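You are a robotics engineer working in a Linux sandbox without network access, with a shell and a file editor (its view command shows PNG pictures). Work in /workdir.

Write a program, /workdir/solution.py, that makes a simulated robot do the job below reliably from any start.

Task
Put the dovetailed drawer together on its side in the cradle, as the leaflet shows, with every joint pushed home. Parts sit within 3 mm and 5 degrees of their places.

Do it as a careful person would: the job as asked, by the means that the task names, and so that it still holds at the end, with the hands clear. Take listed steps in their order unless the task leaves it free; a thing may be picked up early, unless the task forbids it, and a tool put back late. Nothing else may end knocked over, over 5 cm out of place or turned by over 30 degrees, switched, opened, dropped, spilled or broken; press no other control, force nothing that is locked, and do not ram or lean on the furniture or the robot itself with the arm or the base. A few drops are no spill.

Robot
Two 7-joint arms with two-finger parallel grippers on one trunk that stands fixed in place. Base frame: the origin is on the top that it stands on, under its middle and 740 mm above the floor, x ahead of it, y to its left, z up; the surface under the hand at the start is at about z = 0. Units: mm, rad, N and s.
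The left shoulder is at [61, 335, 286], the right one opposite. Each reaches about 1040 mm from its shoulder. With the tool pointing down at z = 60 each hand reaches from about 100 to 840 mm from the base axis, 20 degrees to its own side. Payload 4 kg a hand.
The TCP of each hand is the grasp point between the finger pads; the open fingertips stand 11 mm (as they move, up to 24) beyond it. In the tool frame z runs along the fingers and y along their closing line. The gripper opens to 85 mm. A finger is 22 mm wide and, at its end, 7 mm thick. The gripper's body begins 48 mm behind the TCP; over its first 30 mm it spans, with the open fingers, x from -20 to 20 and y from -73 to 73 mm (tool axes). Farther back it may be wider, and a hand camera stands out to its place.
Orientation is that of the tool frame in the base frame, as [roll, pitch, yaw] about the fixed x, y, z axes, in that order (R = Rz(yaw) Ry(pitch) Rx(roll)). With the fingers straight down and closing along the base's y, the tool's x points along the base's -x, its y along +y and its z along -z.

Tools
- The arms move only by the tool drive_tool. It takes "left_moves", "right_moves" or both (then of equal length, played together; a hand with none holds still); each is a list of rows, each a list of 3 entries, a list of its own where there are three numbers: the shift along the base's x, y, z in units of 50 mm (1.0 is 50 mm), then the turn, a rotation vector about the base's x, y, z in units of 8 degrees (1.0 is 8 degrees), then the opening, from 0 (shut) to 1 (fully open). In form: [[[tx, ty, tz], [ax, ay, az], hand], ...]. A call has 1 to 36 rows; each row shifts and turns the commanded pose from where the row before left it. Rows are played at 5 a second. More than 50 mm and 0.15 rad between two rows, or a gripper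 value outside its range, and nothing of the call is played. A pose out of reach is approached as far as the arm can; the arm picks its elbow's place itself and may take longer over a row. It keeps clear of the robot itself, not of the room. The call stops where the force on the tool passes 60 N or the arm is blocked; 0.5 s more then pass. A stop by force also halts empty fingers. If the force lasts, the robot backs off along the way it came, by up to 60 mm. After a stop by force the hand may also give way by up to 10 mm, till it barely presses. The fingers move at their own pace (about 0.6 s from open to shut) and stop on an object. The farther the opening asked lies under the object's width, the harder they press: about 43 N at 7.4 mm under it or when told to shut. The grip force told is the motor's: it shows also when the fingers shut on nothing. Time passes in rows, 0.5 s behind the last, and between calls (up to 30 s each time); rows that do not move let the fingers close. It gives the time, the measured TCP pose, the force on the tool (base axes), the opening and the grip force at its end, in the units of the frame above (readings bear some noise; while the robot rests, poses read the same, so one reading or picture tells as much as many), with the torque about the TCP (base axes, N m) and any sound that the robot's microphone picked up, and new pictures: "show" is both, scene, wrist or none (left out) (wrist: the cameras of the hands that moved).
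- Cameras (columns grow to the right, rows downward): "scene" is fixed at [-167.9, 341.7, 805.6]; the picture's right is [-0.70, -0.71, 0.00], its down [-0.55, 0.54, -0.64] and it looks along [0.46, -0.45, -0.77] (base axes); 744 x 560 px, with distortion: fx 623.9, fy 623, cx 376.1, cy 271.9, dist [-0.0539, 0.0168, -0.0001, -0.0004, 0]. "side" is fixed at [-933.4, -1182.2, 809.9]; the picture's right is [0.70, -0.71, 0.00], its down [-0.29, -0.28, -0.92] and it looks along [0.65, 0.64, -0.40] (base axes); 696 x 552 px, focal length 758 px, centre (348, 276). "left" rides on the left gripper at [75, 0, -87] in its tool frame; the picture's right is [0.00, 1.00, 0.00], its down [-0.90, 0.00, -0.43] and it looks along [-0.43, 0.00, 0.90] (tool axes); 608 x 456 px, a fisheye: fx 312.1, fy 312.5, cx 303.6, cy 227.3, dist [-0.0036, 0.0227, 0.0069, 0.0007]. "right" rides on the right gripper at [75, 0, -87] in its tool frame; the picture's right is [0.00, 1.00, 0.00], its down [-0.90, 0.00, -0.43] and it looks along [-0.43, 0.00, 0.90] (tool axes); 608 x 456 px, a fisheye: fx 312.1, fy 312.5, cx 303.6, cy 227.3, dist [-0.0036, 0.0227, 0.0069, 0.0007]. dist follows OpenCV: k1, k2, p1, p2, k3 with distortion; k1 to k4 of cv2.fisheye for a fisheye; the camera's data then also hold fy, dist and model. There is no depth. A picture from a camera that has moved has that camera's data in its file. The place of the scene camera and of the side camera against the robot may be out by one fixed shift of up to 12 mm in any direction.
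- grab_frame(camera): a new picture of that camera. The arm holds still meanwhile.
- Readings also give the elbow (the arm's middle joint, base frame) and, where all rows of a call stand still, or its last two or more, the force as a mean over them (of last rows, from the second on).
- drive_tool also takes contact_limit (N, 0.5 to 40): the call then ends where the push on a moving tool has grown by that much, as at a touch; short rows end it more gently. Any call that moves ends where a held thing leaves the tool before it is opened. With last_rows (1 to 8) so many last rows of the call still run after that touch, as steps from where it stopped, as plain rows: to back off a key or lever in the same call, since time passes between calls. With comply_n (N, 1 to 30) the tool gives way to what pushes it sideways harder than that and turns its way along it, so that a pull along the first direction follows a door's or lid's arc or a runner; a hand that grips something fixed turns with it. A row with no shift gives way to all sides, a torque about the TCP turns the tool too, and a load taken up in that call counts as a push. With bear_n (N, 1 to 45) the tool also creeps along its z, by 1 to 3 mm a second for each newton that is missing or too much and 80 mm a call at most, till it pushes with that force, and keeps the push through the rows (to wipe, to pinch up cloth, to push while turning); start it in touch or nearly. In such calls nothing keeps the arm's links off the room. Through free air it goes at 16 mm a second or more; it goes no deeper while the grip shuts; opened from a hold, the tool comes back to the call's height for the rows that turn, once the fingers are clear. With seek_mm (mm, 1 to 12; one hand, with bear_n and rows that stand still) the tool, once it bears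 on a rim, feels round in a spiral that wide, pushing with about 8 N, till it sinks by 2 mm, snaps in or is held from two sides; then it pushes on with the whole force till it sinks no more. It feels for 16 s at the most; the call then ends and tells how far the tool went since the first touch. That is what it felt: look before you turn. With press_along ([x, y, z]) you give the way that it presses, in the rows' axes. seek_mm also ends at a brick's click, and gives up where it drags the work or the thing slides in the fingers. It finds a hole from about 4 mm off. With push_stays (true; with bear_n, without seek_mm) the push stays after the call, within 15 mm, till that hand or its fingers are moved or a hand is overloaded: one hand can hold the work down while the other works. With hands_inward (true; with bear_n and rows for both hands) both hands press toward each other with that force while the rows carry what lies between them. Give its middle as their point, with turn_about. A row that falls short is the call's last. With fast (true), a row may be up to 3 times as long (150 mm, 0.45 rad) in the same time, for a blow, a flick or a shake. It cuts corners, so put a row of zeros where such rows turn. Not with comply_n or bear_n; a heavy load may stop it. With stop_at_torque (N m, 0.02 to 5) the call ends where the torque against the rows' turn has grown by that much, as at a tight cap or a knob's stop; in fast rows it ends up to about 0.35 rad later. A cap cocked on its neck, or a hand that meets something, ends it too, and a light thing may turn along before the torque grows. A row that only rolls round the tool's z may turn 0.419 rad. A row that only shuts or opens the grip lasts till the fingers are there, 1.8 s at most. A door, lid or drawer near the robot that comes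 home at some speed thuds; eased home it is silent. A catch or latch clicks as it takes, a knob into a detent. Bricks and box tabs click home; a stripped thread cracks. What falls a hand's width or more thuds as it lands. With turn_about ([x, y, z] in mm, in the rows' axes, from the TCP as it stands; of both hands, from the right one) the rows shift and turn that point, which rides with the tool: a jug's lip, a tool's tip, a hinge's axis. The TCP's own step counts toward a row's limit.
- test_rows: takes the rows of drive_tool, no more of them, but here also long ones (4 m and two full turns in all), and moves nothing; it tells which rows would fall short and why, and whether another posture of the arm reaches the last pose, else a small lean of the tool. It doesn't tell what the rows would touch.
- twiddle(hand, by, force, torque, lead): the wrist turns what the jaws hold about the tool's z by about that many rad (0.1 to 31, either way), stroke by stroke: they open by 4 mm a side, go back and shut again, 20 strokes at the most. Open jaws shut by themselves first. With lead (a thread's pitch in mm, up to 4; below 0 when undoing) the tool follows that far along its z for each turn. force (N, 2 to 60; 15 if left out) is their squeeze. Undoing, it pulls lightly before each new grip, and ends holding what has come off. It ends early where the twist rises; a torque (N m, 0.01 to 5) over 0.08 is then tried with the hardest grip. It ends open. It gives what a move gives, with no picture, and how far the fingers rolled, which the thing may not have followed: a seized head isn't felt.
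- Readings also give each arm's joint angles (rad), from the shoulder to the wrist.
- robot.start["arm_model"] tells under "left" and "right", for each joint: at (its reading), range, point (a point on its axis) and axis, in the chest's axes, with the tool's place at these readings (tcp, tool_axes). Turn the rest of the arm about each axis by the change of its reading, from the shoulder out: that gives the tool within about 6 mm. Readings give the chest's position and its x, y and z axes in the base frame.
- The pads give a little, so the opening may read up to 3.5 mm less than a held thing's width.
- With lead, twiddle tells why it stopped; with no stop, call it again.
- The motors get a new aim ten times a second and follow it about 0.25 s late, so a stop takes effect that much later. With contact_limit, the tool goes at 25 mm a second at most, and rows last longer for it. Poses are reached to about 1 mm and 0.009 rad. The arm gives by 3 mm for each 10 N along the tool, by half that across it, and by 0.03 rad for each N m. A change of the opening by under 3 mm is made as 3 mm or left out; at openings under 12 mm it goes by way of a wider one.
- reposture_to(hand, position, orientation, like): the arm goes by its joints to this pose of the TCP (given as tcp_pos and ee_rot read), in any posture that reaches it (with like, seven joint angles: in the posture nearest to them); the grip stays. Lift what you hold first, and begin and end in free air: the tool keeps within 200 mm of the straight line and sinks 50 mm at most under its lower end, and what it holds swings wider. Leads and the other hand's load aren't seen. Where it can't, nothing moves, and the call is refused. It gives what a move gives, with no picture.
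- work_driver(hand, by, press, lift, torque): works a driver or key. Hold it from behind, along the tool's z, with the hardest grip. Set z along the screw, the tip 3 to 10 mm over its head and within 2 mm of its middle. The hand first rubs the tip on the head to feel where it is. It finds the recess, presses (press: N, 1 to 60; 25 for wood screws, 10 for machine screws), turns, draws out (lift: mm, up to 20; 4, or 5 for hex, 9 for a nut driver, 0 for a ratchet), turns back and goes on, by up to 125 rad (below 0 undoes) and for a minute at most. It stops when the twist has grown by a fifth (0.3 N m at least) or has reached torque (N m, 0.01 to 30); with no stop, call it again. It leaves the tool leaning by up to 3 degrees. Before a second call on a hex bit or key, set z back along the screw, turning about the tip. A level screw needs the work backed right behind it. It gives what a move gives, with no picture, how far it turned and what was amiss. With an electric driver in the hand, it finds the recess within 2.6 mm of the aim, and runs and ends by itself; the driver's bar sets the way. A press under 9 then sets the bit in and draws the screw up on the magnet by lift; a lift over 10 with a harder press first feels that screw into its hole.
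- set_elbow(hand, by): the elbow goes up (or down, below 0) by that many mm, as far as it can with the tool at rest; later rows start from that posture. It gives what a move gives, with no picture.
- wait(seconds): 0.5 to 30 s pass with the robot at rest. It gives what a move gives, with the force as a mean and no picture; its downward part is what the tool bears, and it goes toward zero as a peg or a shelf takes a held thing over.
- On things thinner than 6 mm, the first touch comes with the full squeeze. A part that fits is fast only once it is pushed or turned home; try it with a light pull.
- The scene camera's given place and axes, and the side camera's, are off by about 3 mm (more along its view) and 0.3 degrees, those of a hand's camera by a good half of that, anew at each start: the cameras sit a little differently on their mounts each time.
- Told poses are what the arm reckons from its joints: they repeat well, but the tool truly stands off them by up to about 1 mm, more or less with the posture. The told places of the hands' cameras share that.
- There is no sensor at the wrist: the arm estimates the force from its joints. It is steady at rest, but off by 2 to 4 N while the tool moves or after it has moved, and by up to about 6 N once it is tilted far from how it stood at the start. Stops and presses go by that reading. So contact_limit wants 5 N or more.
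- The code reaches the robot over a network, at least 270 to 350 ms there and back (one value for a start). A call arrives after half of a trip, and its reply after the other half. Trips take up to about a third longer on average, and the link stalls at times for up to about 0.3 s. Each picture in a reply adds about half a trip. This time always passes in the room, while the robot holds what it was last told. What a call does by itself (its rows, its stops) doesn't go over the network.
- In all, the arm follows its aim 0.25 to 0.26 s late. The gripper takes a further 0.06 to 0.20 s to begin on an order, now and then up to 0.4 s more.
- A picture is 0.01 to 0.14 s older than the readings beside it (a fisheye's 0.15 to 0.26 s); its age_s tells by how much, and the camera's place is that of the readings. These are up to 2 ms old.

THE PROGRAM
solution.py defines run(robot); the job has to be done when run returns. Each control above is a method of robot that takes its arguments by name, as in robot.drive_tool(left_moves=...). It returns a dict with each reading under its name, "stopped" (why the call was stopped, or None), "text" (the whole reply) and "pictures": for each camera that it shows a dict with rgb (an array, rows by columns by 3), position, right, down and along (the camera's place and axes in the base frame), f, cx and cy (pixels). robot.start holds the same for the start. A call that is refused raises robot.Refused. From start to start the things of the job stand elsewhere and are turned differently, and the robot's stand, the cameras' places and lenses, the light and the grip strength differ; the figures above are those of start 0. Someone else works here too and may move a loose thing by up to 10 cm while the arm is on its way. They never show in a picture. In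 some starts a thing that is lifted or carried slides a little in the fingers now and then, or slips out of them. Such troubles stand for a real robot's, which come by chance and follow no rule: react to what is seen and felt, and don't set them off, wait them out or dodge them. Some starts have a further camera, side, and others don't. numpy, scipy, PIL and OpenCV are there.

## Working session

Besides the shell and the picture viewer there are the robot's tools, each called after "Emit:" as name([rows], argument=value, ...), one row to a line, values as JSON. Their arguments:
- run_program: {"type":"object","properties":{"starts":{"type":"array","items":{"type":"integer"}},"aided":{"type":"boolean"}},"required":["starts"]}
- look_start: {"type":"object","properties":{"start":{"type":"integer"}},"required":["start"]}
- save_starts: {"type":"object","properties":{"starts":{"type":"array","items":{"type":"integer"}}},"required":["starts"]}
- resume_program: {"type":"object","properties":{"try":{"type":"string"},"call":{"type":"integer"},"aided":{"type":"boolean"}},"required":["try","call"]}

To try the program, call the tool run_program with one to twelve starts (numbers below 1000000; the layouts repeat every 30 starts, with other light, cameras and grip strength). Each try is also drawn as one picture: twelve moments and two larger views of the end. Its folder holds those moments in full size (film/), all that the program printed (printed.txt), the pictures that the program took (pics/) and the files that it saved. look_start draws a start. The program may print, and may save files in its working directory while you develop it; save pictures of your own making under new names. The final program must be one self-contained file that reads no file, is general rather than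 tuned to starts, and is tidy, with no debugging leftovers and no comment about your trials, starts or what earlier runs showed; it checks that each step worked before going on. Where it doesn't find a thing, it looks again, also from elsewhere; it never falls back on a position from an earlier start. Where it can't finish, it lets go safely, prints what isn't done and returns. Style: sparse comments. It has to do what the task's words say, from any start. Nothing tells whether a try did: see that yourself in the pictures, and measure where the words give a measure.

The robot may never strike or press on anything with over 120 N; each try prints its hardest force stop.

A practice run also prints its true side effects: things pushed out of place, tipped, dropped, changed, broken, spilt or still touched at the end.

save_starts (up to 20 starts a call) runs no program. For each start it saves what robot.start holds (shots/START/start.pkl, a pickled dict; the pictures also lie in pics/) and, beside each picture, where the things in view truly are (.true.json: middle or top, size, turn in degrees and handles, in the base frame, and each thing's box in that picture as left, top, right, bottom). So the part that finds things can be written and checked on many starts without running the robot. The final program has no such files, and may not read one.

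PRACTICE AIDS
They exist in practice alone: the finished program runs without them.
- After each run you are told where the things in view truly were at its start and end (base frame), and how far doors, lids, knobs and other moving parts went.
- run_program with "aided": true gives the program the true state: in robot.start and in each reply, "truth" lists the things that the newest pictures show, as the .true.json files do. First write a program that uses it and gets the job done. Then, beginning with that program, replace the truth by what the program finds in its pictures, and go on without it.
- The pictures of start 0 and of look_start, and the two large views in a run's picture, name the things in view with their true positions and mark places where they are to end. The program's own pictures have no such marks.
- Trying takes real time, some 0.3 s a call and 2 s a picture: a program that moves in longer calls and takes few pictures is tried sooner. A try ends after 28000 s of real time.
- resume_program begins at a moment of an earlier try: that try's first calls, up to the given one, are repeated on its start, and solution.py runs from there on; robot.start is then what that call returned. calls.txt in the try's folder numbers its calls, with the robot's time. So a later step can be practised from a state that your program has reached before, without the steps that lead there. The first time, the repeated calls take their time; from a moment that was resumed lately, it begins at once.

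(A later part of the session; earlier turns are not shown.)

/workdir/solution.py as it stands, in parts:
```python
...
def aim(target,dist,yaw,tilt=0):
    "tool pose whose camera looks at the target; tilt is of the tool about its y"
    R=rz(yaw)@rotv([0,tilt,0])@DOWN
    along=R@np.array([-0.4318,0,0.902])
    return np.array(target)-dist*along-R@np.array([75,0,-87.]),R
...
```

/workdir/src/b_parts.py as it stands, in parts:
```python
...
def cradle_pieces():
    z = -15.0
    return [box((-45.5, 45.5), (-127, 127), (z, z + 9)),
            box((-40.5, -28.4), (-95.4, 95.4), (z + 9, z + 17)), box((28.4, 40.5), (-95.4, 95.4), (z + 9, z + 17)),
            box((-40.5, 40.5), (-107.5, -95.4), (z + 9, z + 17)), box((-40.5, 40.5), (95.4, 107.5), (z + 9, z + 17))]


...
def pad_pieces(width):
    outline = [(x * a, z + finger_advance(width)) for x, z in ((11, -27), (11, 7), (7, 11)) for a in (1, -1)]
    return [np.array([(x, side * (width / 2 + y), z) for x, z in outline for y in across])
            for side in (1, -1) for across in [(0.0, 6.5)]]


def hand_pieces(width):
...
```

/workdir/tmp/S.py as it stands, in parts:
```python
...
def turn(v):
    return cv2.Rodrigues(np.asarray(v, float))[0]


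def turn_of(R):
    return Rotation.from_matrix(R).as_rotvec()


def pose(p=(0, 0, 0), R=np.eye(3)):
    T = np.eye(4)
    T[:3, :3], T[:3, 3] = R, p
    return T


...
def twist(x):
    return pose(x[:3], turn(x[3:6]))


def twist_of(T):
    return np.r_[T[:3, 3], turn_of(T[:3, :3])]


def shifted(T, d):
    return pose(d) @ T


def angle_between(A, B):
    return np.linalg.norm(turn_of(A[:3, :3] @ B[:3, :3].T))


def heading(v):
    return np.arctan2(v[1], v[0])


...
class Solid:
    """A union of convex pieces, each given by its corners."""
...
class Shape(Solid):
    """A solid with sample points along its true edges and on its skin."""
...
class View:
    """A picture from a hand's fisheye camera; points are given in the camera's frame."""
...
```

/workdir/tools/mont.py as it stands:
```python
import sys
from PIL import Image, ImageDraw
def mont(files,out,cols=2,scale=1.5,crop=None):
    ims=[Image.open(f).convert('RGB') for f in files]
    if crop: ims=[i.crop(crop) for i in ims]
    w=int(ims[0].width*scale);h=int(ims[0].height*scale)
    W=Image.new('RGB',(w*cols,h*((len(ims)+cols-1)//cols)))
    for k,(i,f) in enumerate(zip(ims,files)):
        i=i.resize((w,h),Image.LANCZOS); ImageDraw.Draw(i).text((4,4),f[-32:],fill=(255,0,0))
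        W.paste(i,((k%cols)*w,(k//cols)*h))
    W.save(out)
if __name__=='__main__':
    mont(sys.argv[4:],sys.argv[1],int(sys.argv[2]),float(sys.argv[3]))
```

```bash
cd /workdir && cat > src/d_hand.py <<'E'


# ---------------------------------------------------------------- the arms

DOWN = np.diag([-1.0, 1.0, -1.0])
MOUNT = pose([75.1, 0, -87.6], turn([-0.349, -0.349, 1.5427]))


def spin_of(R):
    """The part of a rotation that is about the vertical."""
    x, y, z, w = Rotation.from_matrix(R).as_quat()
    return (2 * np.arctan2(z, w) + np.pi) % (2 * np.pi) - np.pi


class Hand:
    def __init__(self, robot, name):
        self.robot, self.name = robot, name
        self.side = 1 if name == "left" else -1
        self.read(robot.start)
        self.aim, self.opening = self.tool.copy(), min(1.0, self.width / 85)
        self.mount, self.hold, self.load = MOUNT, None, None

    def read(self, reply):
        def of(key):
            return np.array(reply[f"{self.name}_{key}"], float)
        self.tool = pose(of("tcp_pos"), Rotation.from_euler("xyz", of("ee_rot")).as_matrix())
        self.force, self.joints = of("force"), of("joint angles")
        self.width, self.squeeze = float(of("grip_width")), float(of("finger_force"))
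        self.reply = reply

    def calibrate(self, view):
        """Finds how the camera sits on the hand from its sight of the open fingers."""
        pads = Shape(pad_pieces(self.width), step=1.5)
        links = Solid(hand_pieces(self.width)[2:6:2])
        fit = Fit(lambda x: [(view, pads, inv(MOUNT @ twist(x)), [(links, inv(MOUNT @ twist(x)))])],
                  [1.2, 1.2, 2.2] + [0.002] * 3, reaches=(8, 6, 4, 3, 2, 1.5, 1, 1))
        if fit.quality > 0.35:
            self.mount = MOUNT @ twist(fit.x)

    def path(self, start, goal, winding=0, pace=45.0):
        spin = spin_of(goal[:3, :3] @ start[:3, :3].T)
        lean = turn_of(turn(-spin * Z) @ goal[:3, :3] @ start[:3, :3].T)
        spin += 2 * np.pi * winding
        shift = goal[:3, 3] - start[:3, 3]
        n = int(max(np.linalg.norm(shift) / pace, (abs(spin) + np.linalg.norm(lean)) / 0.14)) + 1
        return [pose(start[:3, 3] + s * shift, turn(s * spin * Z) @ turn(s * lean) @ start[:3, :3])
                for s in np.arange(1, n + 1) / n]

    def rows(self, poses):
        return [[((b[:3, 3] - a[:3, 3]) / 50).tolist(), (turn_of(b[:3, :3] @ a[:3, :3].T) / (8 * DEG)).tolist(),
                 float(self.opening)] for a, b in zip([self.aim] + poses, poses)]

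    def play(self, poses, show=None, **options):
        """Drives through the poses; returns why the arm stopped early, or None."""
        while poses:
            now, poses = poses[:36], poses[36:]
            if show and not poses:
                options["show"] = show
            self.read(self.robot.drive_tool(**{self.name + "_moves": self.rows(now)}, **options))
            self.aim = now[-1]
            off = np.linalg.norm(self.tool[:3, 3] - self.aim[:3, 3]) > 3 or angle_between(self.tool, self.aim) > 0.03
            if self.reply["stopped"] or off or "bear_n" in options:
                self.aim = self.tool.copy()
            if self.reply["stopped"]:
                return self.reply["stopped"]
        return None

    def move(self, goal, pace=45.0, rest=1, **options):
        return self.play(self.path(self.aim, goal, pace=pace) + [goal] * rest, **options)

    def grip(self, opening):
        self.opening = opening
        return self.play([self.aim] * 3)

    def view(self):
        """A picture from where the hand rests, with the camera's place and the hand as it stands in the way."""
        pictures = self.reply.get("pictures") or {}
        if self.name not in pictures:
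            pictures = self.robot.grab_frame(camera=self.name)["pictures"]
        view = View(pictures[self.name])
        view.tool, view.mount = self.tool, self.mount
        view.from_base = inv(self.tool @ self.mount)
        view.hand = (Solid(hand_pieces(self.width)), inv(self.mount))
        return view
E
cat > tools/x_common.py <<'E'

import pickle
np.set_printoptions(precision=2,suppress=True,linewidth=200)
LOG=[]
def keep(tag,view,**k):
    d=dict(view.__dict__); d['rgb']=view.rgb.astype(np.uint8); d['hand']=None
    LOG.append((tag,d,k)); pickle.dump(LOG,open('log.pkl','wb'))
def truth(reply,name):
    t=reply['truth']; t=t['things'] if isinstance(t,dict) else t
    return [x for x in t if x['name']==name]
def tw(T): return twist_of(T)*[1,1,1,1e3,1e3,1e3]
def refine(view,shape,T,spread,blockers=(),reaches=(8,6,4,3,2,1.5,1,1)):
    lay=lambda x:[(view,shape,view.from_base@T@twist(x),[view.hand]+[(s,view.from_base@S) for s,S in blockers])]
    f=Fit(lay,spread,reaches); return T@twist(f.x),f
def both(view,shape,hold,side,hs,ss=[1,1,1,.004,.004,.004],reaches=(5,3.5,2.5,1.8,1.2,1,1)):
    def lay(x):
        A=inv(view.mount)@hold@twist(x[:6]); B=view.from_base@side@twist(x[6:])
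        return [(view,shape,A,[view.hand]),(view,SIDE,B,[view.hand,(shape,A),(RAILS,B)])]
    f=Fit(lay,list(hs)+list(ss),reaches); return hold@twist(f.x[:6]),side@twist(f.x[6:]),f
RAILS=Solid(cradle_pieces())
def rep(h,tag): print(tag,'p',h.tool[:3,3],'f',h.force,'t',h.reply[h.name+'_wrist_torque'],'w',h.width,h.squeeze,'|',h.reply['stopped'],'|',[l for l in h.reply['text'].split('\n') if not l.startswith(('left_','right_','time_s','chest'))])
E
cat > tools/x1.py <<'E'
def run(robot):
    L,R=Hand(robot,'left'),Hand(robot,'right')
    for h in (L,R): h.calibrate(h.view())
    R.move(pose([330,-480,330],DOWN))
    side=pose([220,-80,15]); c=np.array([370,121,60.])+9.5*np.array([np.cos(49*DEG),np.sin(49*DEG),0]); front=pose(c,turn(139*DEG*Z))
    Rg=turn((139-180)*DEG*Z)@DOWN
    print(robot.test_rows(left_moves=L.rows(L.path(L.aim,pose(c+[0,0,100],Rg)))))
    print(robot.test_rows(left_moves=L.rows(L.path(L.aim,pose(c+[0,0,100],turn(-2*Z)@DOWN)))))
    L.move(pose(c+[0,0,110],turn(0*Z)@DOWN),rest=2,show='wrist'); v=L.view()
    front,f=refine(v,FRONT,front,[3,3,1,.003,.003,.05]); print(tw(front),f.quality); keep('front',v)
    G=pose(front[:3,3]+[0,0,42],turn(heading(-front[:3,0])*Z)@DOWN)
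    L.move(shifted(G,[0,0,60])); L.move(G,contact_limit=8); L.grip(0); rep(L,'grip')
    hold=inv(L.tool)@front; print('hold',tw(hold))
    hold=pose([hold[0,3],0,hold[2,3]],np.round(hold[:3,:3]))
    L.move(shifted(G,[0,0,130]))
    goal=lambda: side@pose([0,89,54])@inv(hold)
    L.play(L.path(L.aim,shifted(goal(),[0,0,130]),winding=0)); rep(L,'over')
    for h in (60,18,16):
        L.move(shifted(goal(),[0,0,h]),rest=2,show='wrist'); v=L.view(); keep('hover',v,hold=hold,side=side)
        hold,side,f=both(v,FRONT,hold,side,[2,.3,2,.003,.02,.003]); print(h,'hold',tw(hold),'side',tw(side),f.quality,np.sqrt(np.diag(f.covariance)))
    for dx,dy in [(0,0.5),(0.7,.5),(1.4,.5),(-.7,.5),(-1.4,.5),(0,-1),(0,2)]:
        L.move(shifted(goal(),[dx,dy,14]),rest=2)
        print('--- off',tw(inv(side@pose([0,89,54]))@L.tool@hold))
        L.move(shifted(goal(),[dx,dy,-3]),pace=2,contact_limit=12); rep(L,'down'); print('   now',tw(inv(side@pose([0,89,54]))@L.tool@hold))
        L.play([L.aim]*5,bear_n=20); rep(L,'bear'); print('   now',tw(inv(side@pose([0,89,54]))@L.tool@hold))
        L.move(shifted(L.aim,[0,0,20]),pace=4,show='wrist',rest=2); rep(L,'up')
        v=L.view(); keep('hover',v,hold=hold,side=side)
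        hold,side,f=both(v,FRONT,hold,side,[2,.3,2,.003,.02,.003]); print('hold',tw(hold),'side',tw(side),f.quality)
E
cat src/*.py tools/x_common.py tools/x1.py > solution.py
```

```text
(no output)
```

Emit:
run_program(starts=[0], aided=true)

```text
start 0: the program crashed; ended at 32 s after 15 calls; force stops 0; side effects: dovetail front is still touched; picture: runs/008_start0/film.png
truly, at the start (base frame, mm): drawer front middle [370.0, 121.0, 60.0], turned 49.0 degrees; drawer back middle [241.0, 146.0, 68.0], turned 3.0 degrees; drawer bottom middle [256.0, -271.0, 60.0], turned 20.0 degrees; divider middle [141.0, 141.0, 60.0], turned 3.0 degrees; divider middle [191.0, 143.0, 60.0], turned 3.0 degrees; upper drawer side middle [172.0, -435.0, 6.0], turned 102.0 degrees; drawer leaflet middle [533.0, -220.0, 133.0], turned -97.0 degrees; carton leaflet middle [531.0, 255.0, 133.0], turned 90.0 degrees; panel block middle [256.0, -273.0, 15.0], turned -70.0 degrees; board rest middle [270.0, -375.0, 7.0], turned -90.0 degrees; slim diamond middle [370.0, 275.0, 10.0], turned -83.0 degrees; lower drawer side middle [220.0, -80.0, 15.0], turned -90.0 degrees; slim diamond middle [370.0, 370.0, 10.0], turned -99.0 degrees; slim diamond middle [275.0, 322.0, 10.0], turned -86.0 degrees; slotted block middle [166.0, 142.0, 15.0], turned 3.0 degrees; slim diamond middle [180.0, 275.0, 10.0], turned -96.0 degrees
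truly, at the end (base frame, mm): drawer front middle [224.0, 53.0, 141.0], turned -53.0 degrees; drawer back middle [241.0, 146.0, 68.0], turned 3.0 degrees; drawer bottom middle [256.0, -271.0, 60.0], turned 20.0 degrees; divider middle [141.0, 141.0, 60.0], turned 3.0 degrees; divider middle [191.0, 143.0, 60.0], turned 3.0 degrees; upper drawer side middle [172.0, -435.0, 6.0], turned 102.0 degrees; slotted block middle [166.0, 142.0, 15.0], turned 3.0 degrees; lower drawer side middle [220.0, -80.0, 15.0], turned -90.0 degrees; slim diamond middle [180.0, 275.0, 10.0], turned -96.0 degrees; slim diamond middle [370.0, 275.0, 10.0], turned -83.0 degrees; slim diamond middle [275.0, 322.0, 10.0], turned -86.0 degrees; board rest middle [270.0, -375.0, 7.0], turned -90.0 degrees; panel block middle [256.0, -273.0, 15.0], turned -70.0 degrees; slim diamond middle [180.0, 370.0, 10.0], turned -82.0 degrees; carton leaflet middle [531.0, 255.0, 133.0], turned 90.0 degrees; slim diamond middle [370.0, 370.0, 10.0], turned -99.0 degrees
0], 'size': [30.0, 93.0, 20.0], 'yaw': -96.0, 'tilt': 0, 'foot_top_z': [0.0, 20.0]}], 'pictures': {}}
[ 376.81  128.44   59.46   -0.65    1.9  2429.65] 0.8059572176498706
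grip p [376.9 128.  102.2] f [ 1.6 -0.3 -1.1] t [-0.05, 0.2, 0.01] w 12.0 42.7 | None | ["left joints allow a turn about the tool's z of: [0.873, -6.283]"]
hold [   0.27    0.35   42.74 3141.2    -1.01    4.69]
over p [279.8  55.7 237.5] f [ 0.5  0.4 -1.6] t [-0.14, 0.04, -0.03] w 12.0 42.8 | None | ['left hand out of reach, approached as far as the arm can: row 12 (row 12: joint 6, 7 at its end (1 is at the shoulder); short by 10.0 mm and 0.14 rad)', "left joints allow a turn about the tool's z of: [0.0, -6.283]"]
60 hold [    0.45    -0.02    42.41 -3140.76    -0.61    -1.11] side [219.47 -79.43  15.07  -0.94  -0.31  -2.59] 0.8026240078437129 [0.12 0.08 0.17 0.   0.   0.   0.24 0.33 0.83 0.   0.   0.  ]
18 hold [    0.48    -0.03    42.34 -3140.76    -1.13    -1.48] side [219.32 -79.34  14.87  -1.    -0.19  -3.55] 0.8168682422775652 [0.12 0.08 0.16 0.   0.   0.   0.22 0.32 0.77 0.   0.   0.  ]
16 hold [    0.46    -0.03    42.38 -3140.69    -1.3     -0.98] side [220.57 -79.29  15.11   0.16   0.79   0.28] 0.8214586040525422 [0.12 0.08 0.17 0.   0.   0.   0.22 0.32 0.75 0.   0.   0.  ]
--- off [ 50.61  44.35 117.93 -11.68  -5.33 895.87]
Traceback (most recent call last):
  File "solution.py", line 491, in run
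    L.move(shifted(goal(),[dx,dy,-3]),pace=2,contact_limit=12); rep(L,'down'); print('   now',tw(inv(side@pose([0,89,54]))@L.tool@hold))
    ~~~~~~^^^^^^^^^^^^^^^^^^^^^^^^^^^^^^^^^^^^^^^^^^^^^^^^^^^^
  File "solution.py", line 431, in move
    return self.play(self.path(self.aim, goal, pace=pace) + [goal] * rest, **options)
           ~~~~~~~~~^^^^^^^^^^^^^^^^^^^^^^^^^^^^^^^^^^^^^^^^^^^^^^^^^^^^^^^^^^^^^^^^^
  File "solution.py", line 421, in play
    self.read(self.robot.drive_tool(**{self.name + "_moves": self.rows(now)}, **options))
              ~~~~~~~~~~~~~~~~~~~~~^^^^^^^^^^^^^^^^^^^^^^^^^^^^^^^^^^^^^^^^^^^^^^^^^^^^^
Refused: row 1 steps farther than a row can; nothing moved
```

```bash
cd /workdir && head -2 runs/008_start0/printed.txt | cut -c1-900; cat runs/008_start0/calls.txt | cut -c1-200
```

```text
{'stopped': None, 'text': 'every row is in reach', 'every row is in reach': '', 'truth': [{'name': 'drawer front', 'centre': [370.0, 121.0, 60.0], 'size': [31.0, 56.0, 119.0], 'yaw': 49.0, 'tilt': 0, 'foot_top_z': [0.0, 119.0]}, {'name': 'drawer back', 'centre': [241.0, 146.0, 68.0], 'size': [12.0, 56.0, 119.0], 'yaw': 3.0, 'tilt': 0, 'foot_top_z': [8.0, 127.0]}, {'name': 'drawer bottom', 'centre': [256.0, -271.0, 60.0], 'size': [173.0, 4.0, 104.0], 'yaw': 20.0, 'tilt': 3, 'foot_top_z': [8.0, 112.0]}, {'name': 'divider', 'centre': [141.0, 141.0, 60.0], 'size': [8.0, 44.0, 104.0], 'yaw': 3.0, 'tilt': 0, 'foot_top_z': [8.0, 112.0]}, {'name': 'divider', 'centre': [191.0, 143.0, 60.0], 'size': [8.0, 44.0, 104.0], 'yaw': 3.0, 'tilt': 0, 'foot_top_z': [8.0, 112.0]}, {'name': 'upper drawer side', 'centre': [172.0, -435.0, 6.0], 'size': [190.0, 56.0, 12.0], 'yaw': 102.0, 'tilt': 0, 'foot_top_z':
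{'stopped': None, 'text': 'left hand would fall short: row 15 (row 15: joint 6, 7 at its end (1 is at the shoulder); short by 12.0 mm and 0.122 rad; another posture of the arm reaches the last pose)', 'left hand would fall short': 'row 15 (row 15: joint 6, 7 at its end (1 is at the shoulder); short by 12.0 mm and 0.122 rad; another posture of the arm reaches the last pose)', 'truth': [{'name': 'drawer front', 'centre': [370.0, 121.0, 60.0], 'size': [31.0, 56.0, 119.0], 'yaw': 49.0, 'tilt': 0, 'foot_top_z': [0.0, 119.0]}, {'name': 'drawer back', 'centre': [241.0, 146.0, 68.0], 'size': [12.0, 56.0, 119.0], 'yaw': 3.0, 'tilt': 0, 'foot_top_z': [8.0, 127.0]}, {'name': 'drawer bottom', 'centre': [256.0, -271.0, 60.0], 'size': [173.0, 4.0, 104.0], 'yaw': 20.0, 'tilt': 3, 'foot_top_z': [8.0, 112.0]}, {'name': 'divider', 'centre': [141.0, 141.0, 60.0], 'size': [8.0, 44.0, 104.0], 'yaw': 3.0, 'ti
1 2.9 s drive_tool
2 3.2 s test_rows
3 3.5 s test_rows
4 5.8 s drive_tool
5 8.1 s drive_tool
6 11.5 s drive_tool
7 13.7 s drive_tool
8 15.3 s drive_tool
9 18.5 s drive_tool
10 19.6 s drive_tool
11 20.8 s drive_tool
12 22.0 s drive_tool
13 23.2 s drive_tool
14 31.2 s drive_tool
```

```bash
cd /workdir && python - <<'E'
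s=open('src/d_hand.py').read()
old=s[s.index("    def rows(self, poses):"):s.index("    def move(self")]
new='''    def rows(self, poses):
        return [[((b[:3, 3] - a[:3, 3]) / 50).tolist(), (turn_of(b[:3, :3] @ a[:3, :3].T) / (8 * DEG)).tolist(),
                 float(self.opening)] for a, b in zip([self.aim] + poses, poses)]

    def route(self, goals):
        """Paths through the goals, each turning the way round that the wrist allows; None if out of reach."""
        paths, marks = [], []
        for start, goal in zip([self.aim] + goals, goals):
            for winding in (0, -1 if spin_of(goal[:3, :3] @ start[:3, :3].T) > 0 else 1):
                path = self.path(start, goal, winding)
                trial = marks + path[::-12][::-1]
                if "short" not in self.robot.test_rows(**{self.name + "_moves": self.rows(trial)})["text"]:
                    break
            else:
                return None
            paths.append(path)
            marks = trial
        return paths

    def play(self, poses, show=None, **options):
        """Drives through the poses; returns why the arm stopped early, or None."""
        while poses:
            now, poses = poses[:36], poses[36:]
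            if show and not poses:
                options["show"] = show
            self.read(self.robot.drive_tool(**{self.name + "_moves": self.rows(now)}, **options))
            stopped = self.reply["stopped"] or ("out of reach" if "out of reach" in self.reply["text"] else None)
            self.aim = self.tool.copy() if stopped or "bear_n" in options else now[-1]
            if stopped:
                return stopped
        return None

'''
s=s.replace(old,new); open('src/d_hand.py','w').write(s)
s=open('tools/x1.py').read()
s=s.replace("    print(robot.test_rows(left_moves=L.rows(L.path(L.aim,pose(c+[0,0,100],Rg)))))\n","").replace("    print(robot.test_rows(left_moves=L.rows(L.path(L.aim,pose(c+[0,0,100],turn(-2*Z)@DOWN)))))\n","")
s=s.replace("L.play(L.path(L.aim,shifted(goal(),[0,0,130]),winding=0))","L.play(L.route([shifted(goal(),[0,0,130])])[0])")
open('tools/x1.py','w').write(s)
E
cat src/*.py tools/x_common.py tools/x1.py > solution.py
```

```text
(no output)
```

Emit:
run_program(starts=[0], aided=true)

```text
start 0: the program ran to its end; ended at 84 s after 40 calls; force stops 0; side effects: dovetail front is still touched; picture: runs/009_start0/film.png
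truly, at the start (base frame, mm): drawer front middle [370.0, 121.0, 60.0], turned 49.0 degrees; drawer back middle [241.0, 146.0, 68.0], turned 3.0 degrees; drawer bottom middle [256.0, -271.0, 60.0], turned 20.0 degrees; divider middle [141.0, 141.0, 60.0], turned 3.0 degrees; divider middle [191.0, 143.0, 60.0], turned 3.0 degrees; upper drawer side middle [172.0, -435.0, 6.0], turned 102.0 degrees; drawer leaflet middle [533.0, -220.0, 133.0], turned -97.0 degrees; carton leaflet middle [531.0, 255.0, 133.0], turned 90.0 degrees; panel block middle [256.0, -273.0, 15.0], turned -70.0 degrees; board rest middle [270.0, -375.0, 7.0], turned -90.0 degrees; slim diamond middle [370.0, 275.0, 10.0], turned -83.0 degrees; lower drawer side middle [220.0, -80.0, 15.0], turned -90.0 degrees; slim diamond middle [370.0, 370.0, 10.0], turned -99.0 degrees; slim diamond middle [275.0, 322.0, 10.0], turned -86.0 degrees; slotted block middle [166.0, 142.0, 15.0], turned 3.0 degrees; slim diamond middle [180.0, 275.0, 10.0], turned -96.0 degrees
truly, at the end (base frame, mm): drawer front middle [219.0, 18.0, 81.0], turned -90.0 degrees; drawer back middle [241.0, 146.0, 68.0], turned 3.0 degrees; drawer bottom middle [256.0, -271.0, 60.0], turned 20.0 degrees; divider middle [141.0, 141.0, 60.0], turned 3.0 degrees; divider middle [191.0, 143.0, 60.0], turned 3.0 degrees; upper drawer side middle [172.0, -435.0, 6.0], turned 102.0 degrees; lower drawer side middle [220.0, -80.0, 15.0], turned -90.0 degrees; slotted block middle [166.0, 142.0, 15.0], turned 3.0 degrees; slim diamond middle [180.0, 275.0, 10.0], turned -96.0 degrees; panel block middle [256.0, -273.0, 15.0], turned -70.0 degrees; slim diamond middle [370.0, 275.0, 10.0], turned -83.0 degrees; slim diamond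 middle [275.0, 322.0, 10.0], turned -86.0 degrees; board rest middle [270.0, -375.0, 7.0], turned -90.0 degrees; slim diamond middle [180.0, 370.0, 10.0], turned -82.0 degrees; drawer leaflet middle [533.0, -220.0, 133.0], turned -97.0 degrees; carton leaflet middle [531.0, 255.0, 133.0], turned 90.0 degrees
urn about the tool's z of: [5.411, -2.793]"]
   now [-0.88  0.47 -2.13 -2.88 -7.26  3.63]
up p [220.4  11.1 122.6] f [ 0.2  0.9 -2.7] t [-0.22, 0.11, -0.14] w 12.0 42.4 | None | ["left joints allow a turn about the tool's z of: [5.411, -2.793]"]
hold [   1.65    0.08   41.92 3140.8     0.1   -44.76] side [220.53 -79.42  16.59  -1.07  -8.51  -7.22] 0.8701918051064076
--- off [ 0.92 -0.66  6.26 -5.02 -3.99  0.3 ]
down p [220.5   8.9 110.5] f [ 3.2  2.6 -1. ] t [-0.46, -0.16, -0.1] w 12.0 42.4 | stopped in row 9 (left hand): the force on the tool changed by as much as was asked; the commanded pose now lies on the row's line, as far along as the tool got | ["left joints allow a turn about the tool's z of: [5.411, -2.793]", "stopped in row 9 (left hand): the force on the tool changed by as much as was asked; the commanded pose now lies on the row's line, as far along as the tool got"]
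   now [ 0.92 -1.06 -1.93 -5.02 -7.99  0.29]
bear p [220.    8.6 110.2] f [ 0.2  4.1 19.2] t [0.03, -0.08, 0.04] w 12.0 42.9 | None | ["left joints allow a turn about the tool's z of: [5.411, -2.967]"]
   now [  0.63  -1.36  -2.23  -5.02 -12.99   0.27]
up p [220.2   9.4 121.1] f [ 1.9  1.3 -4. ] t [0.0, -0.23, -0.04] w 12.0 42.6 | None | ["left joints allow a turn about the tool's z of: [5.411, -2.793]"]
hold [   2.03    0.11   42.44 3140.26   -0.03  -60.54] side [218.95 -81.08  17.83  11.87 -13.17   6.9 ] 0.8582757699797934
--- off [  4.06   1.46   6.28  -5.97 -10.34   0.05]
down p [219.8   8.2 110.1] f [ 3.2  0.7 -1.3] t [-0.11, 0.45, -0.04] w 12.0 43.1 | stopped in row 10 (left hand): the force on the tool changed by as much as was asked; the commanded pose now lies on the row's line, as far along as the tool got | ["left joints allow a turn about the tool's z of: [5.411, -2.793]", "stopped in row 10 (left hand): the force on the tool changed by as much as was asked; the commanded pose now lies on the row's line, as far along as the tool got"]
   now [  3.5    1.03  -5.3   -5.97 -10.34   0.05]
bear p [219.8   7.8 109.9] f [-1.   2.9 17.9] t [0.14, 0.36, -0.12] w 12.0 43.2 | None | ["left joints allow a turn about the tool's z of: [5.411, -2.793]"]
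   now [  3.54   0.71  -5.5   -3.97 -11.34  -0.  ]
up p [220.    7.8 121.9] f [ 1.   1.3 -2.1] t [-0.21, 0.26, -0.11] w 12.0 42.7 | None | ["left joints allow a turn about the tool's z of: [5.411, -2.793]"]
hold [    2.64    -0.15    41.44 -3137.05     0.96    70.05] side [221.51 -80.    17.39   8.6  -10.69   4.42] 0.8431065110074591
```

```bash
cd /workdir && sed -e 's/\["left joints.*//' -e 's/(left hand).*//' runs/009_start0/printed.txt | cut -c1-220
```

```text
[ 376.87  128.55   59.19    0.51    2.47 2428.01] 0.8198031901092182
grip p [377.  128.7 100.9] f [1.1 1.1 0.2] t [-0.02, 0.1, -0.01] w 12.0 42.7 | None | 
hold [    0.17    -0.13    41.71 -3141.25     0.02     5.82]
over p [219.9   8.2 240. ] f [ 1.5 -0.2 -1.3] t [0.14, 0.39, -0.11] w 12.0 42.4 | None | 
60 hold [    0.22    -0.02    41.38 -3140.33    -0.2      7.15] side [221.36 -80.23  15.61  -2.34  -2.39  -0.05] 0.8808498845044495 [0.12 0.07 0.17 0.   0.   0.   0.09 0.1  0.26 0.   0.   0.  ]
18 hold [   0.39    0.05   41.21 3141.31    0.81   -8.37] side [221.   -80.35  15.68   1.02  -2.26   0.13] 0.8589097443321202 [0.12 0.08 0.18 0.   0.   0.   0.09 0.1  0.21 0.   0.   0.  ]
16 hold [   0.36    0.03   41.27 3141.29    1.09   -8.84] side [220.81 -80.47  15.81  -0.15  -3.84  -0.81] 0.8627044877219486 [0.13 0.08 0.17 0.   0.   0.   0.09 0.11 0.22 0.   0.   0.  ]
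--- off [ 0.18  0.18 13.03  3.46  2.22  4.09]
down p [220.6   8.5 110.3] f [0.3 1.8 6.8] t [0.01, 0.29, 0.01] w 12.0 42.7 | None | 
   now [ 0.25  0.08 -0.77  3.47 -0.78  4.09]
bear p [220.6   8.1 110.3] f [-0.7  4.1 18.7] t [0.18, 0.34, 0.0] w 12.0 42.8 | None | 
   now [ 0.21 -0.2  -0.77  6.47  0.23  4.07]
up p [221.    8.5 121.4] f [ 1.7  0.  -1.6] t [0.06, 0.26, 0.01] w 12.0 42.9 | None | 
hold [    0.33     0.03    41.34 -3141.33    -1.02     9.22] side [221.58 -80.43  16.3   -1.    -7.1   -3.19] 0.8863634368718452
--- off [ 0.18  0.34  5.05 -8.37  1.24 -2.41]
down p [221.3   9.3 110.1] f [ 0.5  0.2 -0.1] t [0.06, 0.12, 0.02] w 12.0 43.2 | stopped in row 7 
   now [ 0.06  0.33 -1.45 -6.37  3.23 -2.41]
bear p [221.3   9.  110. ] f [-2.2  3.7 19.1] t [0.19, 0.29, -0.01] w 12.0 43.1 | None | 
   now [ 0.06  0.11 -1.55 -4.38  3.24 -4.42]
up p [222.1   9.2 122. ] f [1.4 0.  1.5] t [-0.05, 0.09, -0.01] w 12.0 42.9 | None | 
hold [    0.66     0.05    41.38 -3141.24    -0.16    16.44] side [221.52 -81.1   16.07  -3.66  -9.82  -7.64] 0.8941433825663788
--- off [ 1.6   0.45 10.67 -2.65  1.36  0.6 ]
down p [222.9   8.4 121.9] f [-0.3  2.2  0. ] t [-0.05, 0.11, -0.14] w 12.0 42.8 | stopped in row 5 
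   now [ 1.82  0.07 10.76  0.34  3.37 -0.43]
bear p [222.8   8.2 121.8] f [-1.9  4.7 19. ] t [0.18, 0.2, -0.16] w 12.0 42.7 | None | 
   now [ 1.81 -0.13 10.66  0.34  1.37 -0.43]
up p [222.8   9.5 133. ] f [ 0.5  0.1 -1.1] t [-0.1, 0.16, -0.01] w 12.0 43.1 | None | 
hold [    0.25    -0.01    41.57 -3139.73     0.05    10.62] side [221.9  -80.62  16.68   0.75  -8.49  -7.16] 0.9000738211326896
--- off [-1.09  2.23  5.39  0.47 -3.28 -0.8 ]
down p [220.6   9.6 110.4] f [0.2 0.5 0.8] t [0.14, 0.25, 0.02] w 12.0 42.6 | stopped in row 8 
   now [-1.13  1.23 -1.91  0.48 -1.28  0.19]
bear p [220.8   9.1 110.3] f [-0.4  4.5 19.7] t [0.22, 0.55, 0.04] w 12.0 42.8 | None | 
   now [-0.97  0.9  -2.01  4.65 -0.29 -1.83]
up p [221.5   9.6 121.8] f [ 0.7 -1.  -0.5] t [-0.05, 0.2, -0.17] w 12.0 43.2 | None | 
hold [    0.82     0.06    41.55 -3140.79     0.13    22.2 ] side [221.24 -79.59  16.69   0.    -6.88 -12.51] 0.8785189177058967
--- off [-0.54  0.97  5.47 -7.86 -7.28  5.68]
down p [220.3  10.5 110.2] f [-0.7  0.7  1.2] t [0.03, 0.05, -0.02] w 12.0 42.3 | stopped in row 8 
   now [-0.88  0.74 -2.03 -5.87 -7.27  4.66]
bear p [220.3  10.1 110.1] f [-2.5  3.8 18.1] t [0.32, 0.15, -0.03] w 12.0 42.9 | None | 
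   now [-0.88  0.47 -2.13 -2.88 -7.26  3.63]
up p [220.4  11.1 122.6] f [ 0.2  0.9 -2.7] t [-0.22, 0.11, -0.14] w 12.0 42.4 | None | 
hold [   1.65    0.08   41.92 3140.8     0.1   -44.76] side [220.53 -79.42  16.59  -1.07  -8.51  -7.22] 0.8701918051064076
--- off [ 0.92 -0.66  6.26 -5.02 -3.99  0.3 ]
down p [220.5   8.9 110.5] f [ 3.2  2.6 -1. ] t [-0.46, -0.16, -0.1] w 12.0 42.4 | stopped in row 9 
   now [ 0.92 -1.06 -1.93 -5.02 -7.99  0.29]
bear p [220.    8.6 110.2] f [ 0.2  4.1 19.2] t [0.03, -0.08, 0.04] w 12.0 42.9 | None | 
   now [  0.63  -1.36  -2.23  -5.02 -12.99   0.27]
up p [220.2   9.4 121.1] f [ 1.9  1.3 -4. ] t [0.0, -0.23, -0.04] w 12.0 42.6 | None | 
hold [   2.03    0.11   42.44 3140.26   -0.03  -60.54] side [218.95 -81.08  17.83  11.87 -13.17   6.9 ] 0.8582757699797934
--- off [  4.06   1.46   6.28  -5.97 -10.34   0.05]
down p [219.8   8.2 110.1] f [ 3.2  0.7 -1.3] t [-0.11, 0.45, -0.04] w 12.0 43.1 | stopped in row 10 
   now [  3.5    1.03  -5.3   -5.97 -10.34   0.05]
bear p [219.8   7.8 109.9] f [-1.   2.9 17.9] t [0.14, 0.36, -0.12] w 12.0 43.2 | None | 
   now [  3.54   0.71  -5.5   -3.97 -11.34  -0.  ]
up p [220.    7.8 121.9] f [ 1.   1.3 -2.1] t [-0.21, 0.26, -0.11] w 12.0 42.7 | None | 
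hold [    2.64    -0.15    41.44 -3137.05     0.96    70.05] side [221.51 -80.    17.39   8.6  -10.69   4.42] 0.8431065110074591
```

View /workdir/runs/009_start0/film.png

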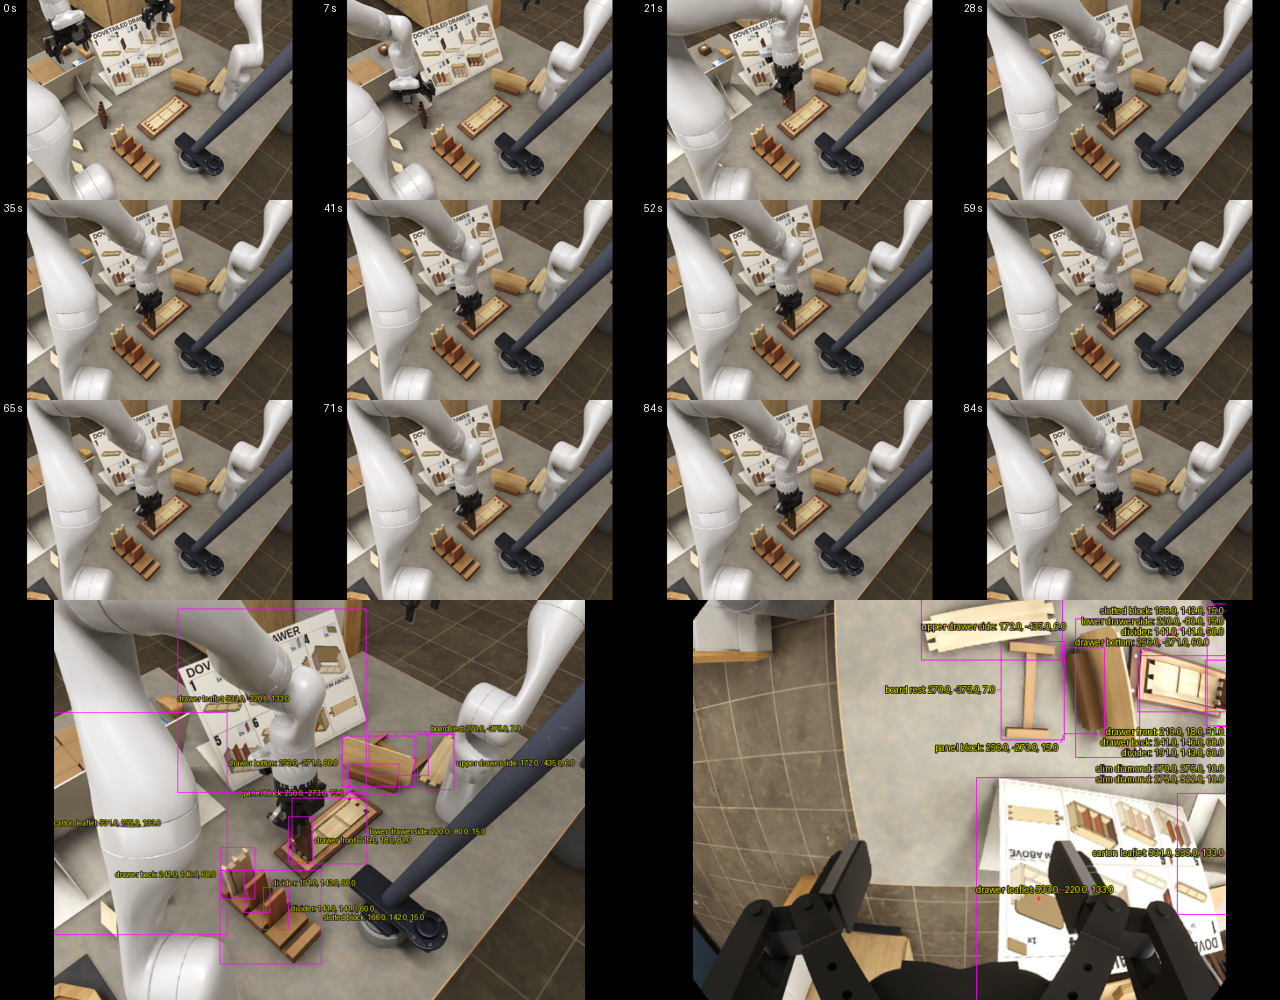

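```bash
cd /workdir && python tools/mont.py tmp/a.png 5 0.62 $(for s in $(seq 0 29); do echo shots/$s/pics/000_left.png; done)
```

```text
(no output)
```

View /workdir/tmp/a.png

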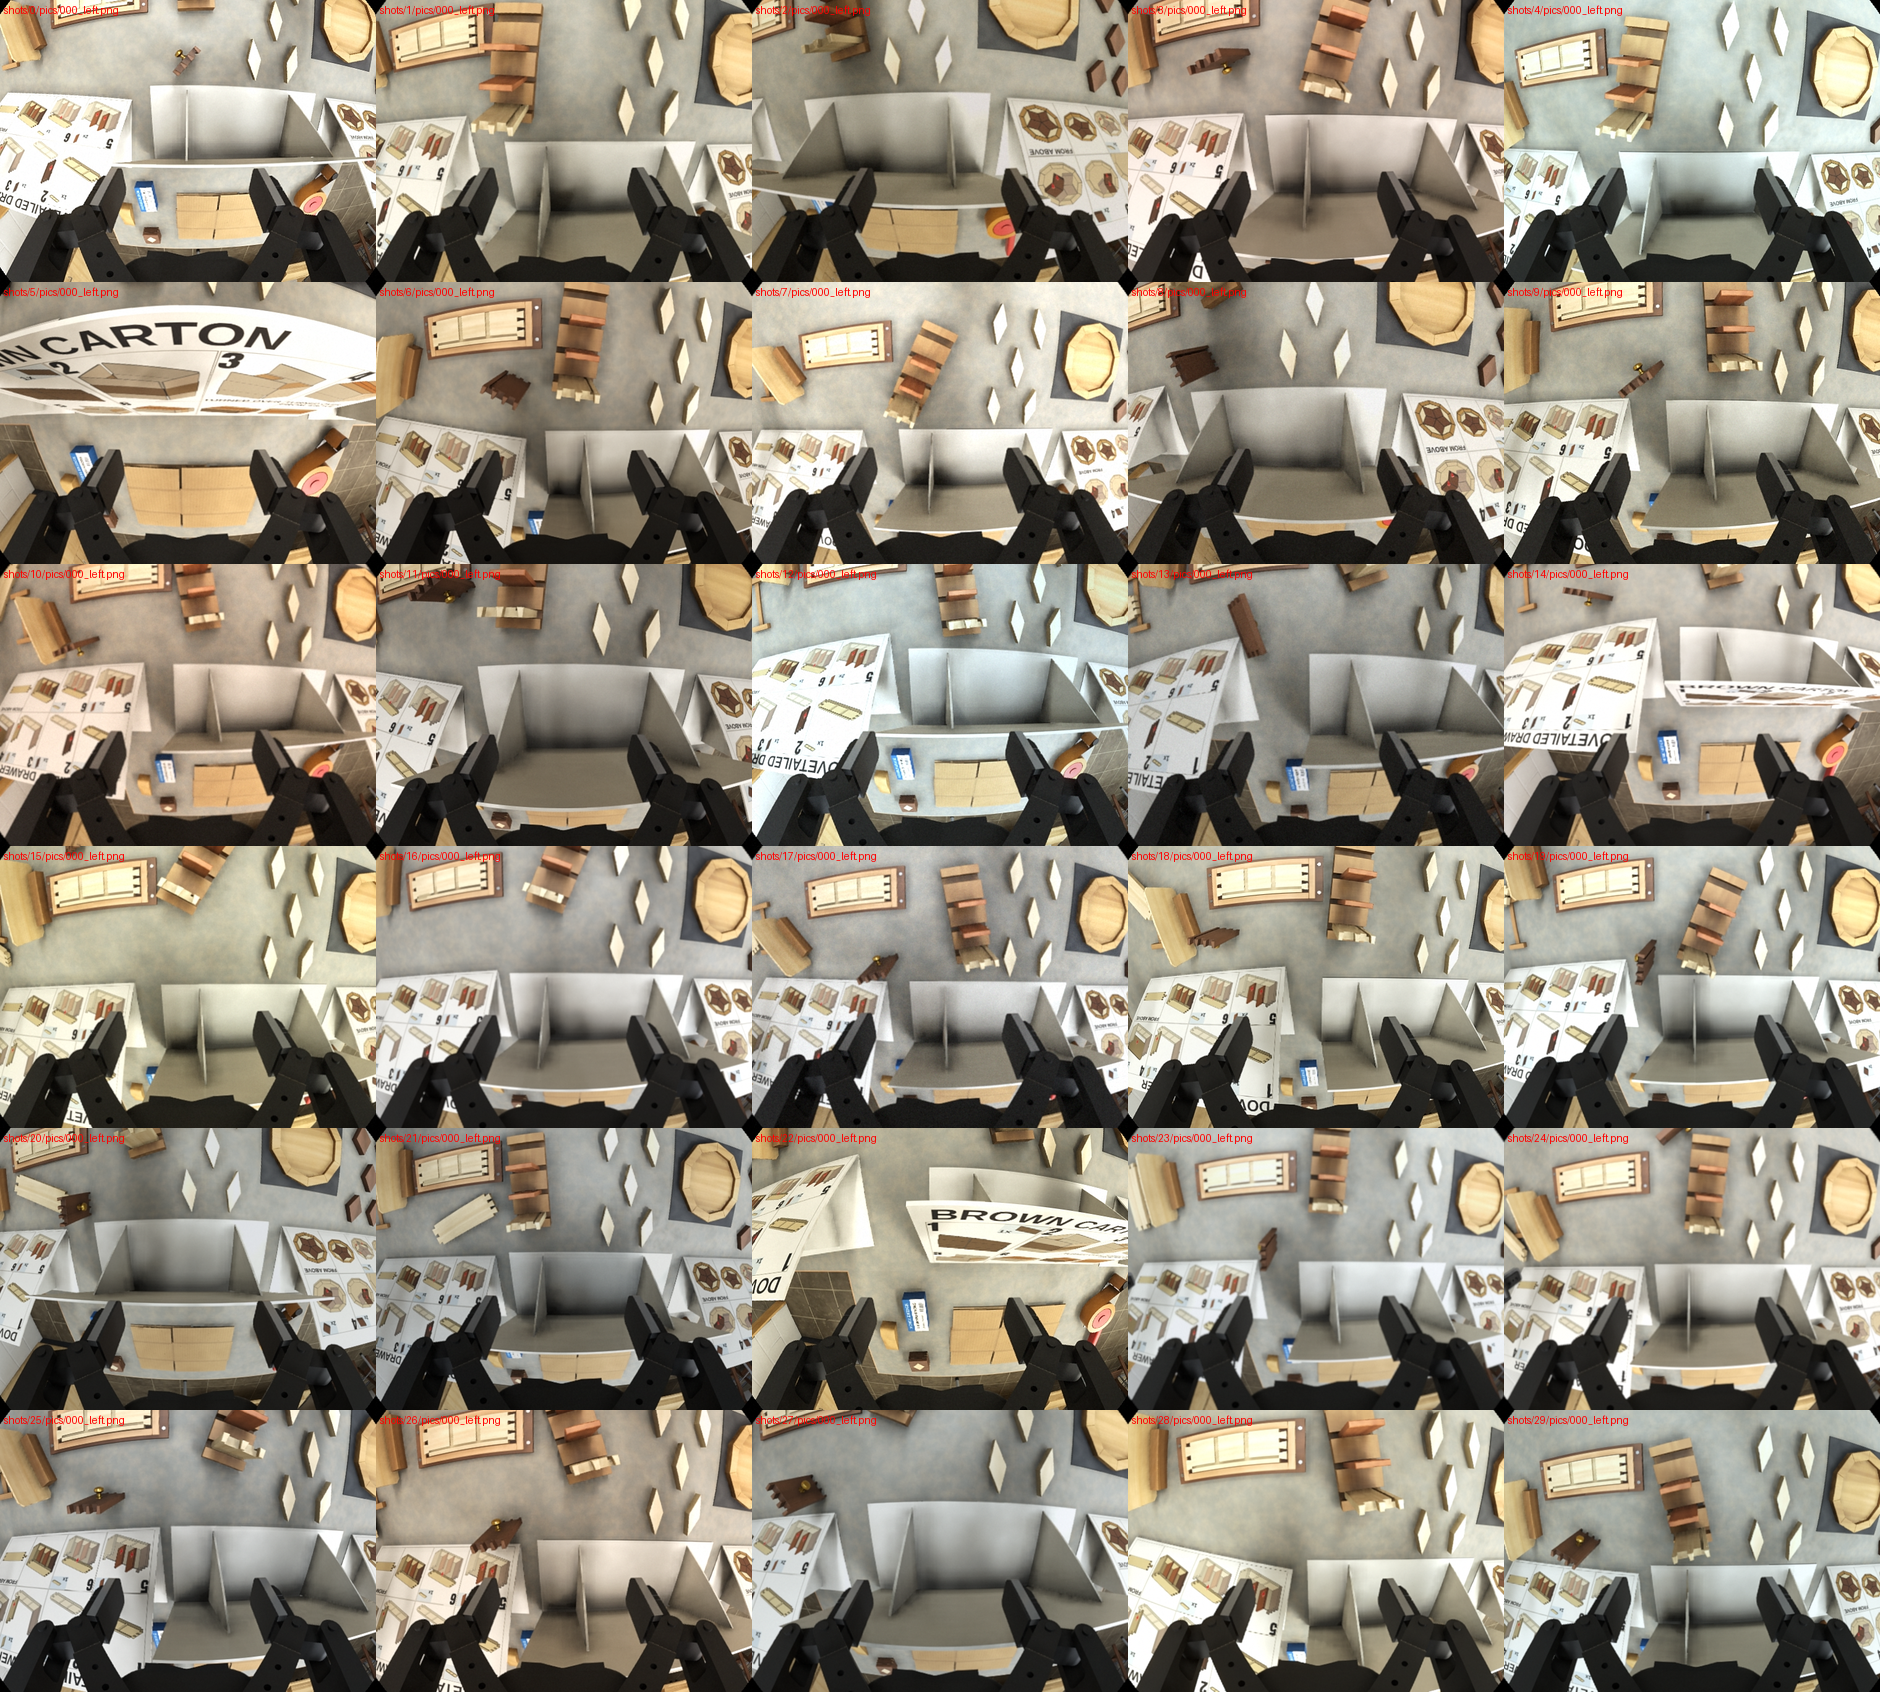

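```bash
cd /workdir && cat > tools/x2.py <<'E'
def run(robot):
    L,R=Hand(robot,'left'),Hand(robot,'right')
    tr=[]
    for h in (L,R):
        v=h.view(); h.calibrate(v); v=h.view(); keep('start',v,hand=h.name,width=h.width,truth=robot.start['truth'])
    for h in (L,R):
        h.move(pose([h.aim[0,3],h.aim[1,3],max(340,h.aim[2,3])],h.aim[:3,:3]))
    L.play(L.route([pose([300,450,360],DOWN)])[0])
    for h,spots,park in ((R,[(410,-360),(410,-110),(230,-130),(230,-430)],(300,-520,360)),(L,[(410,300),(410,80),(230,60),(230,250)],(300,450,360))):
        for x,y in spots:
            for yaw in (0,-.4,.4,-.8,.8):
                r=h.route([pose([x,y,330],turn(yaw*Z)@DOWN)])
                if r: break
            st=h.play(r[0]+[r[0][-1]]*2,show='wrist'); print(h.name,x,y,yaw,len(r[0]),st,h.joints,h.reply[h.name+'_elbow'])
            keep('survey',h.view(),hand=h.name,width=h.width,truth=h.reply['truth'])
        r=h.route([pose(park,DOWN)]); print('park',r and len(r[0]))
        if r: h.play(r[0]); print(h.joints)
E
cat src/*.py tools/x_common.py tools/x2.py > solution.py
```

```text
(no output)
```

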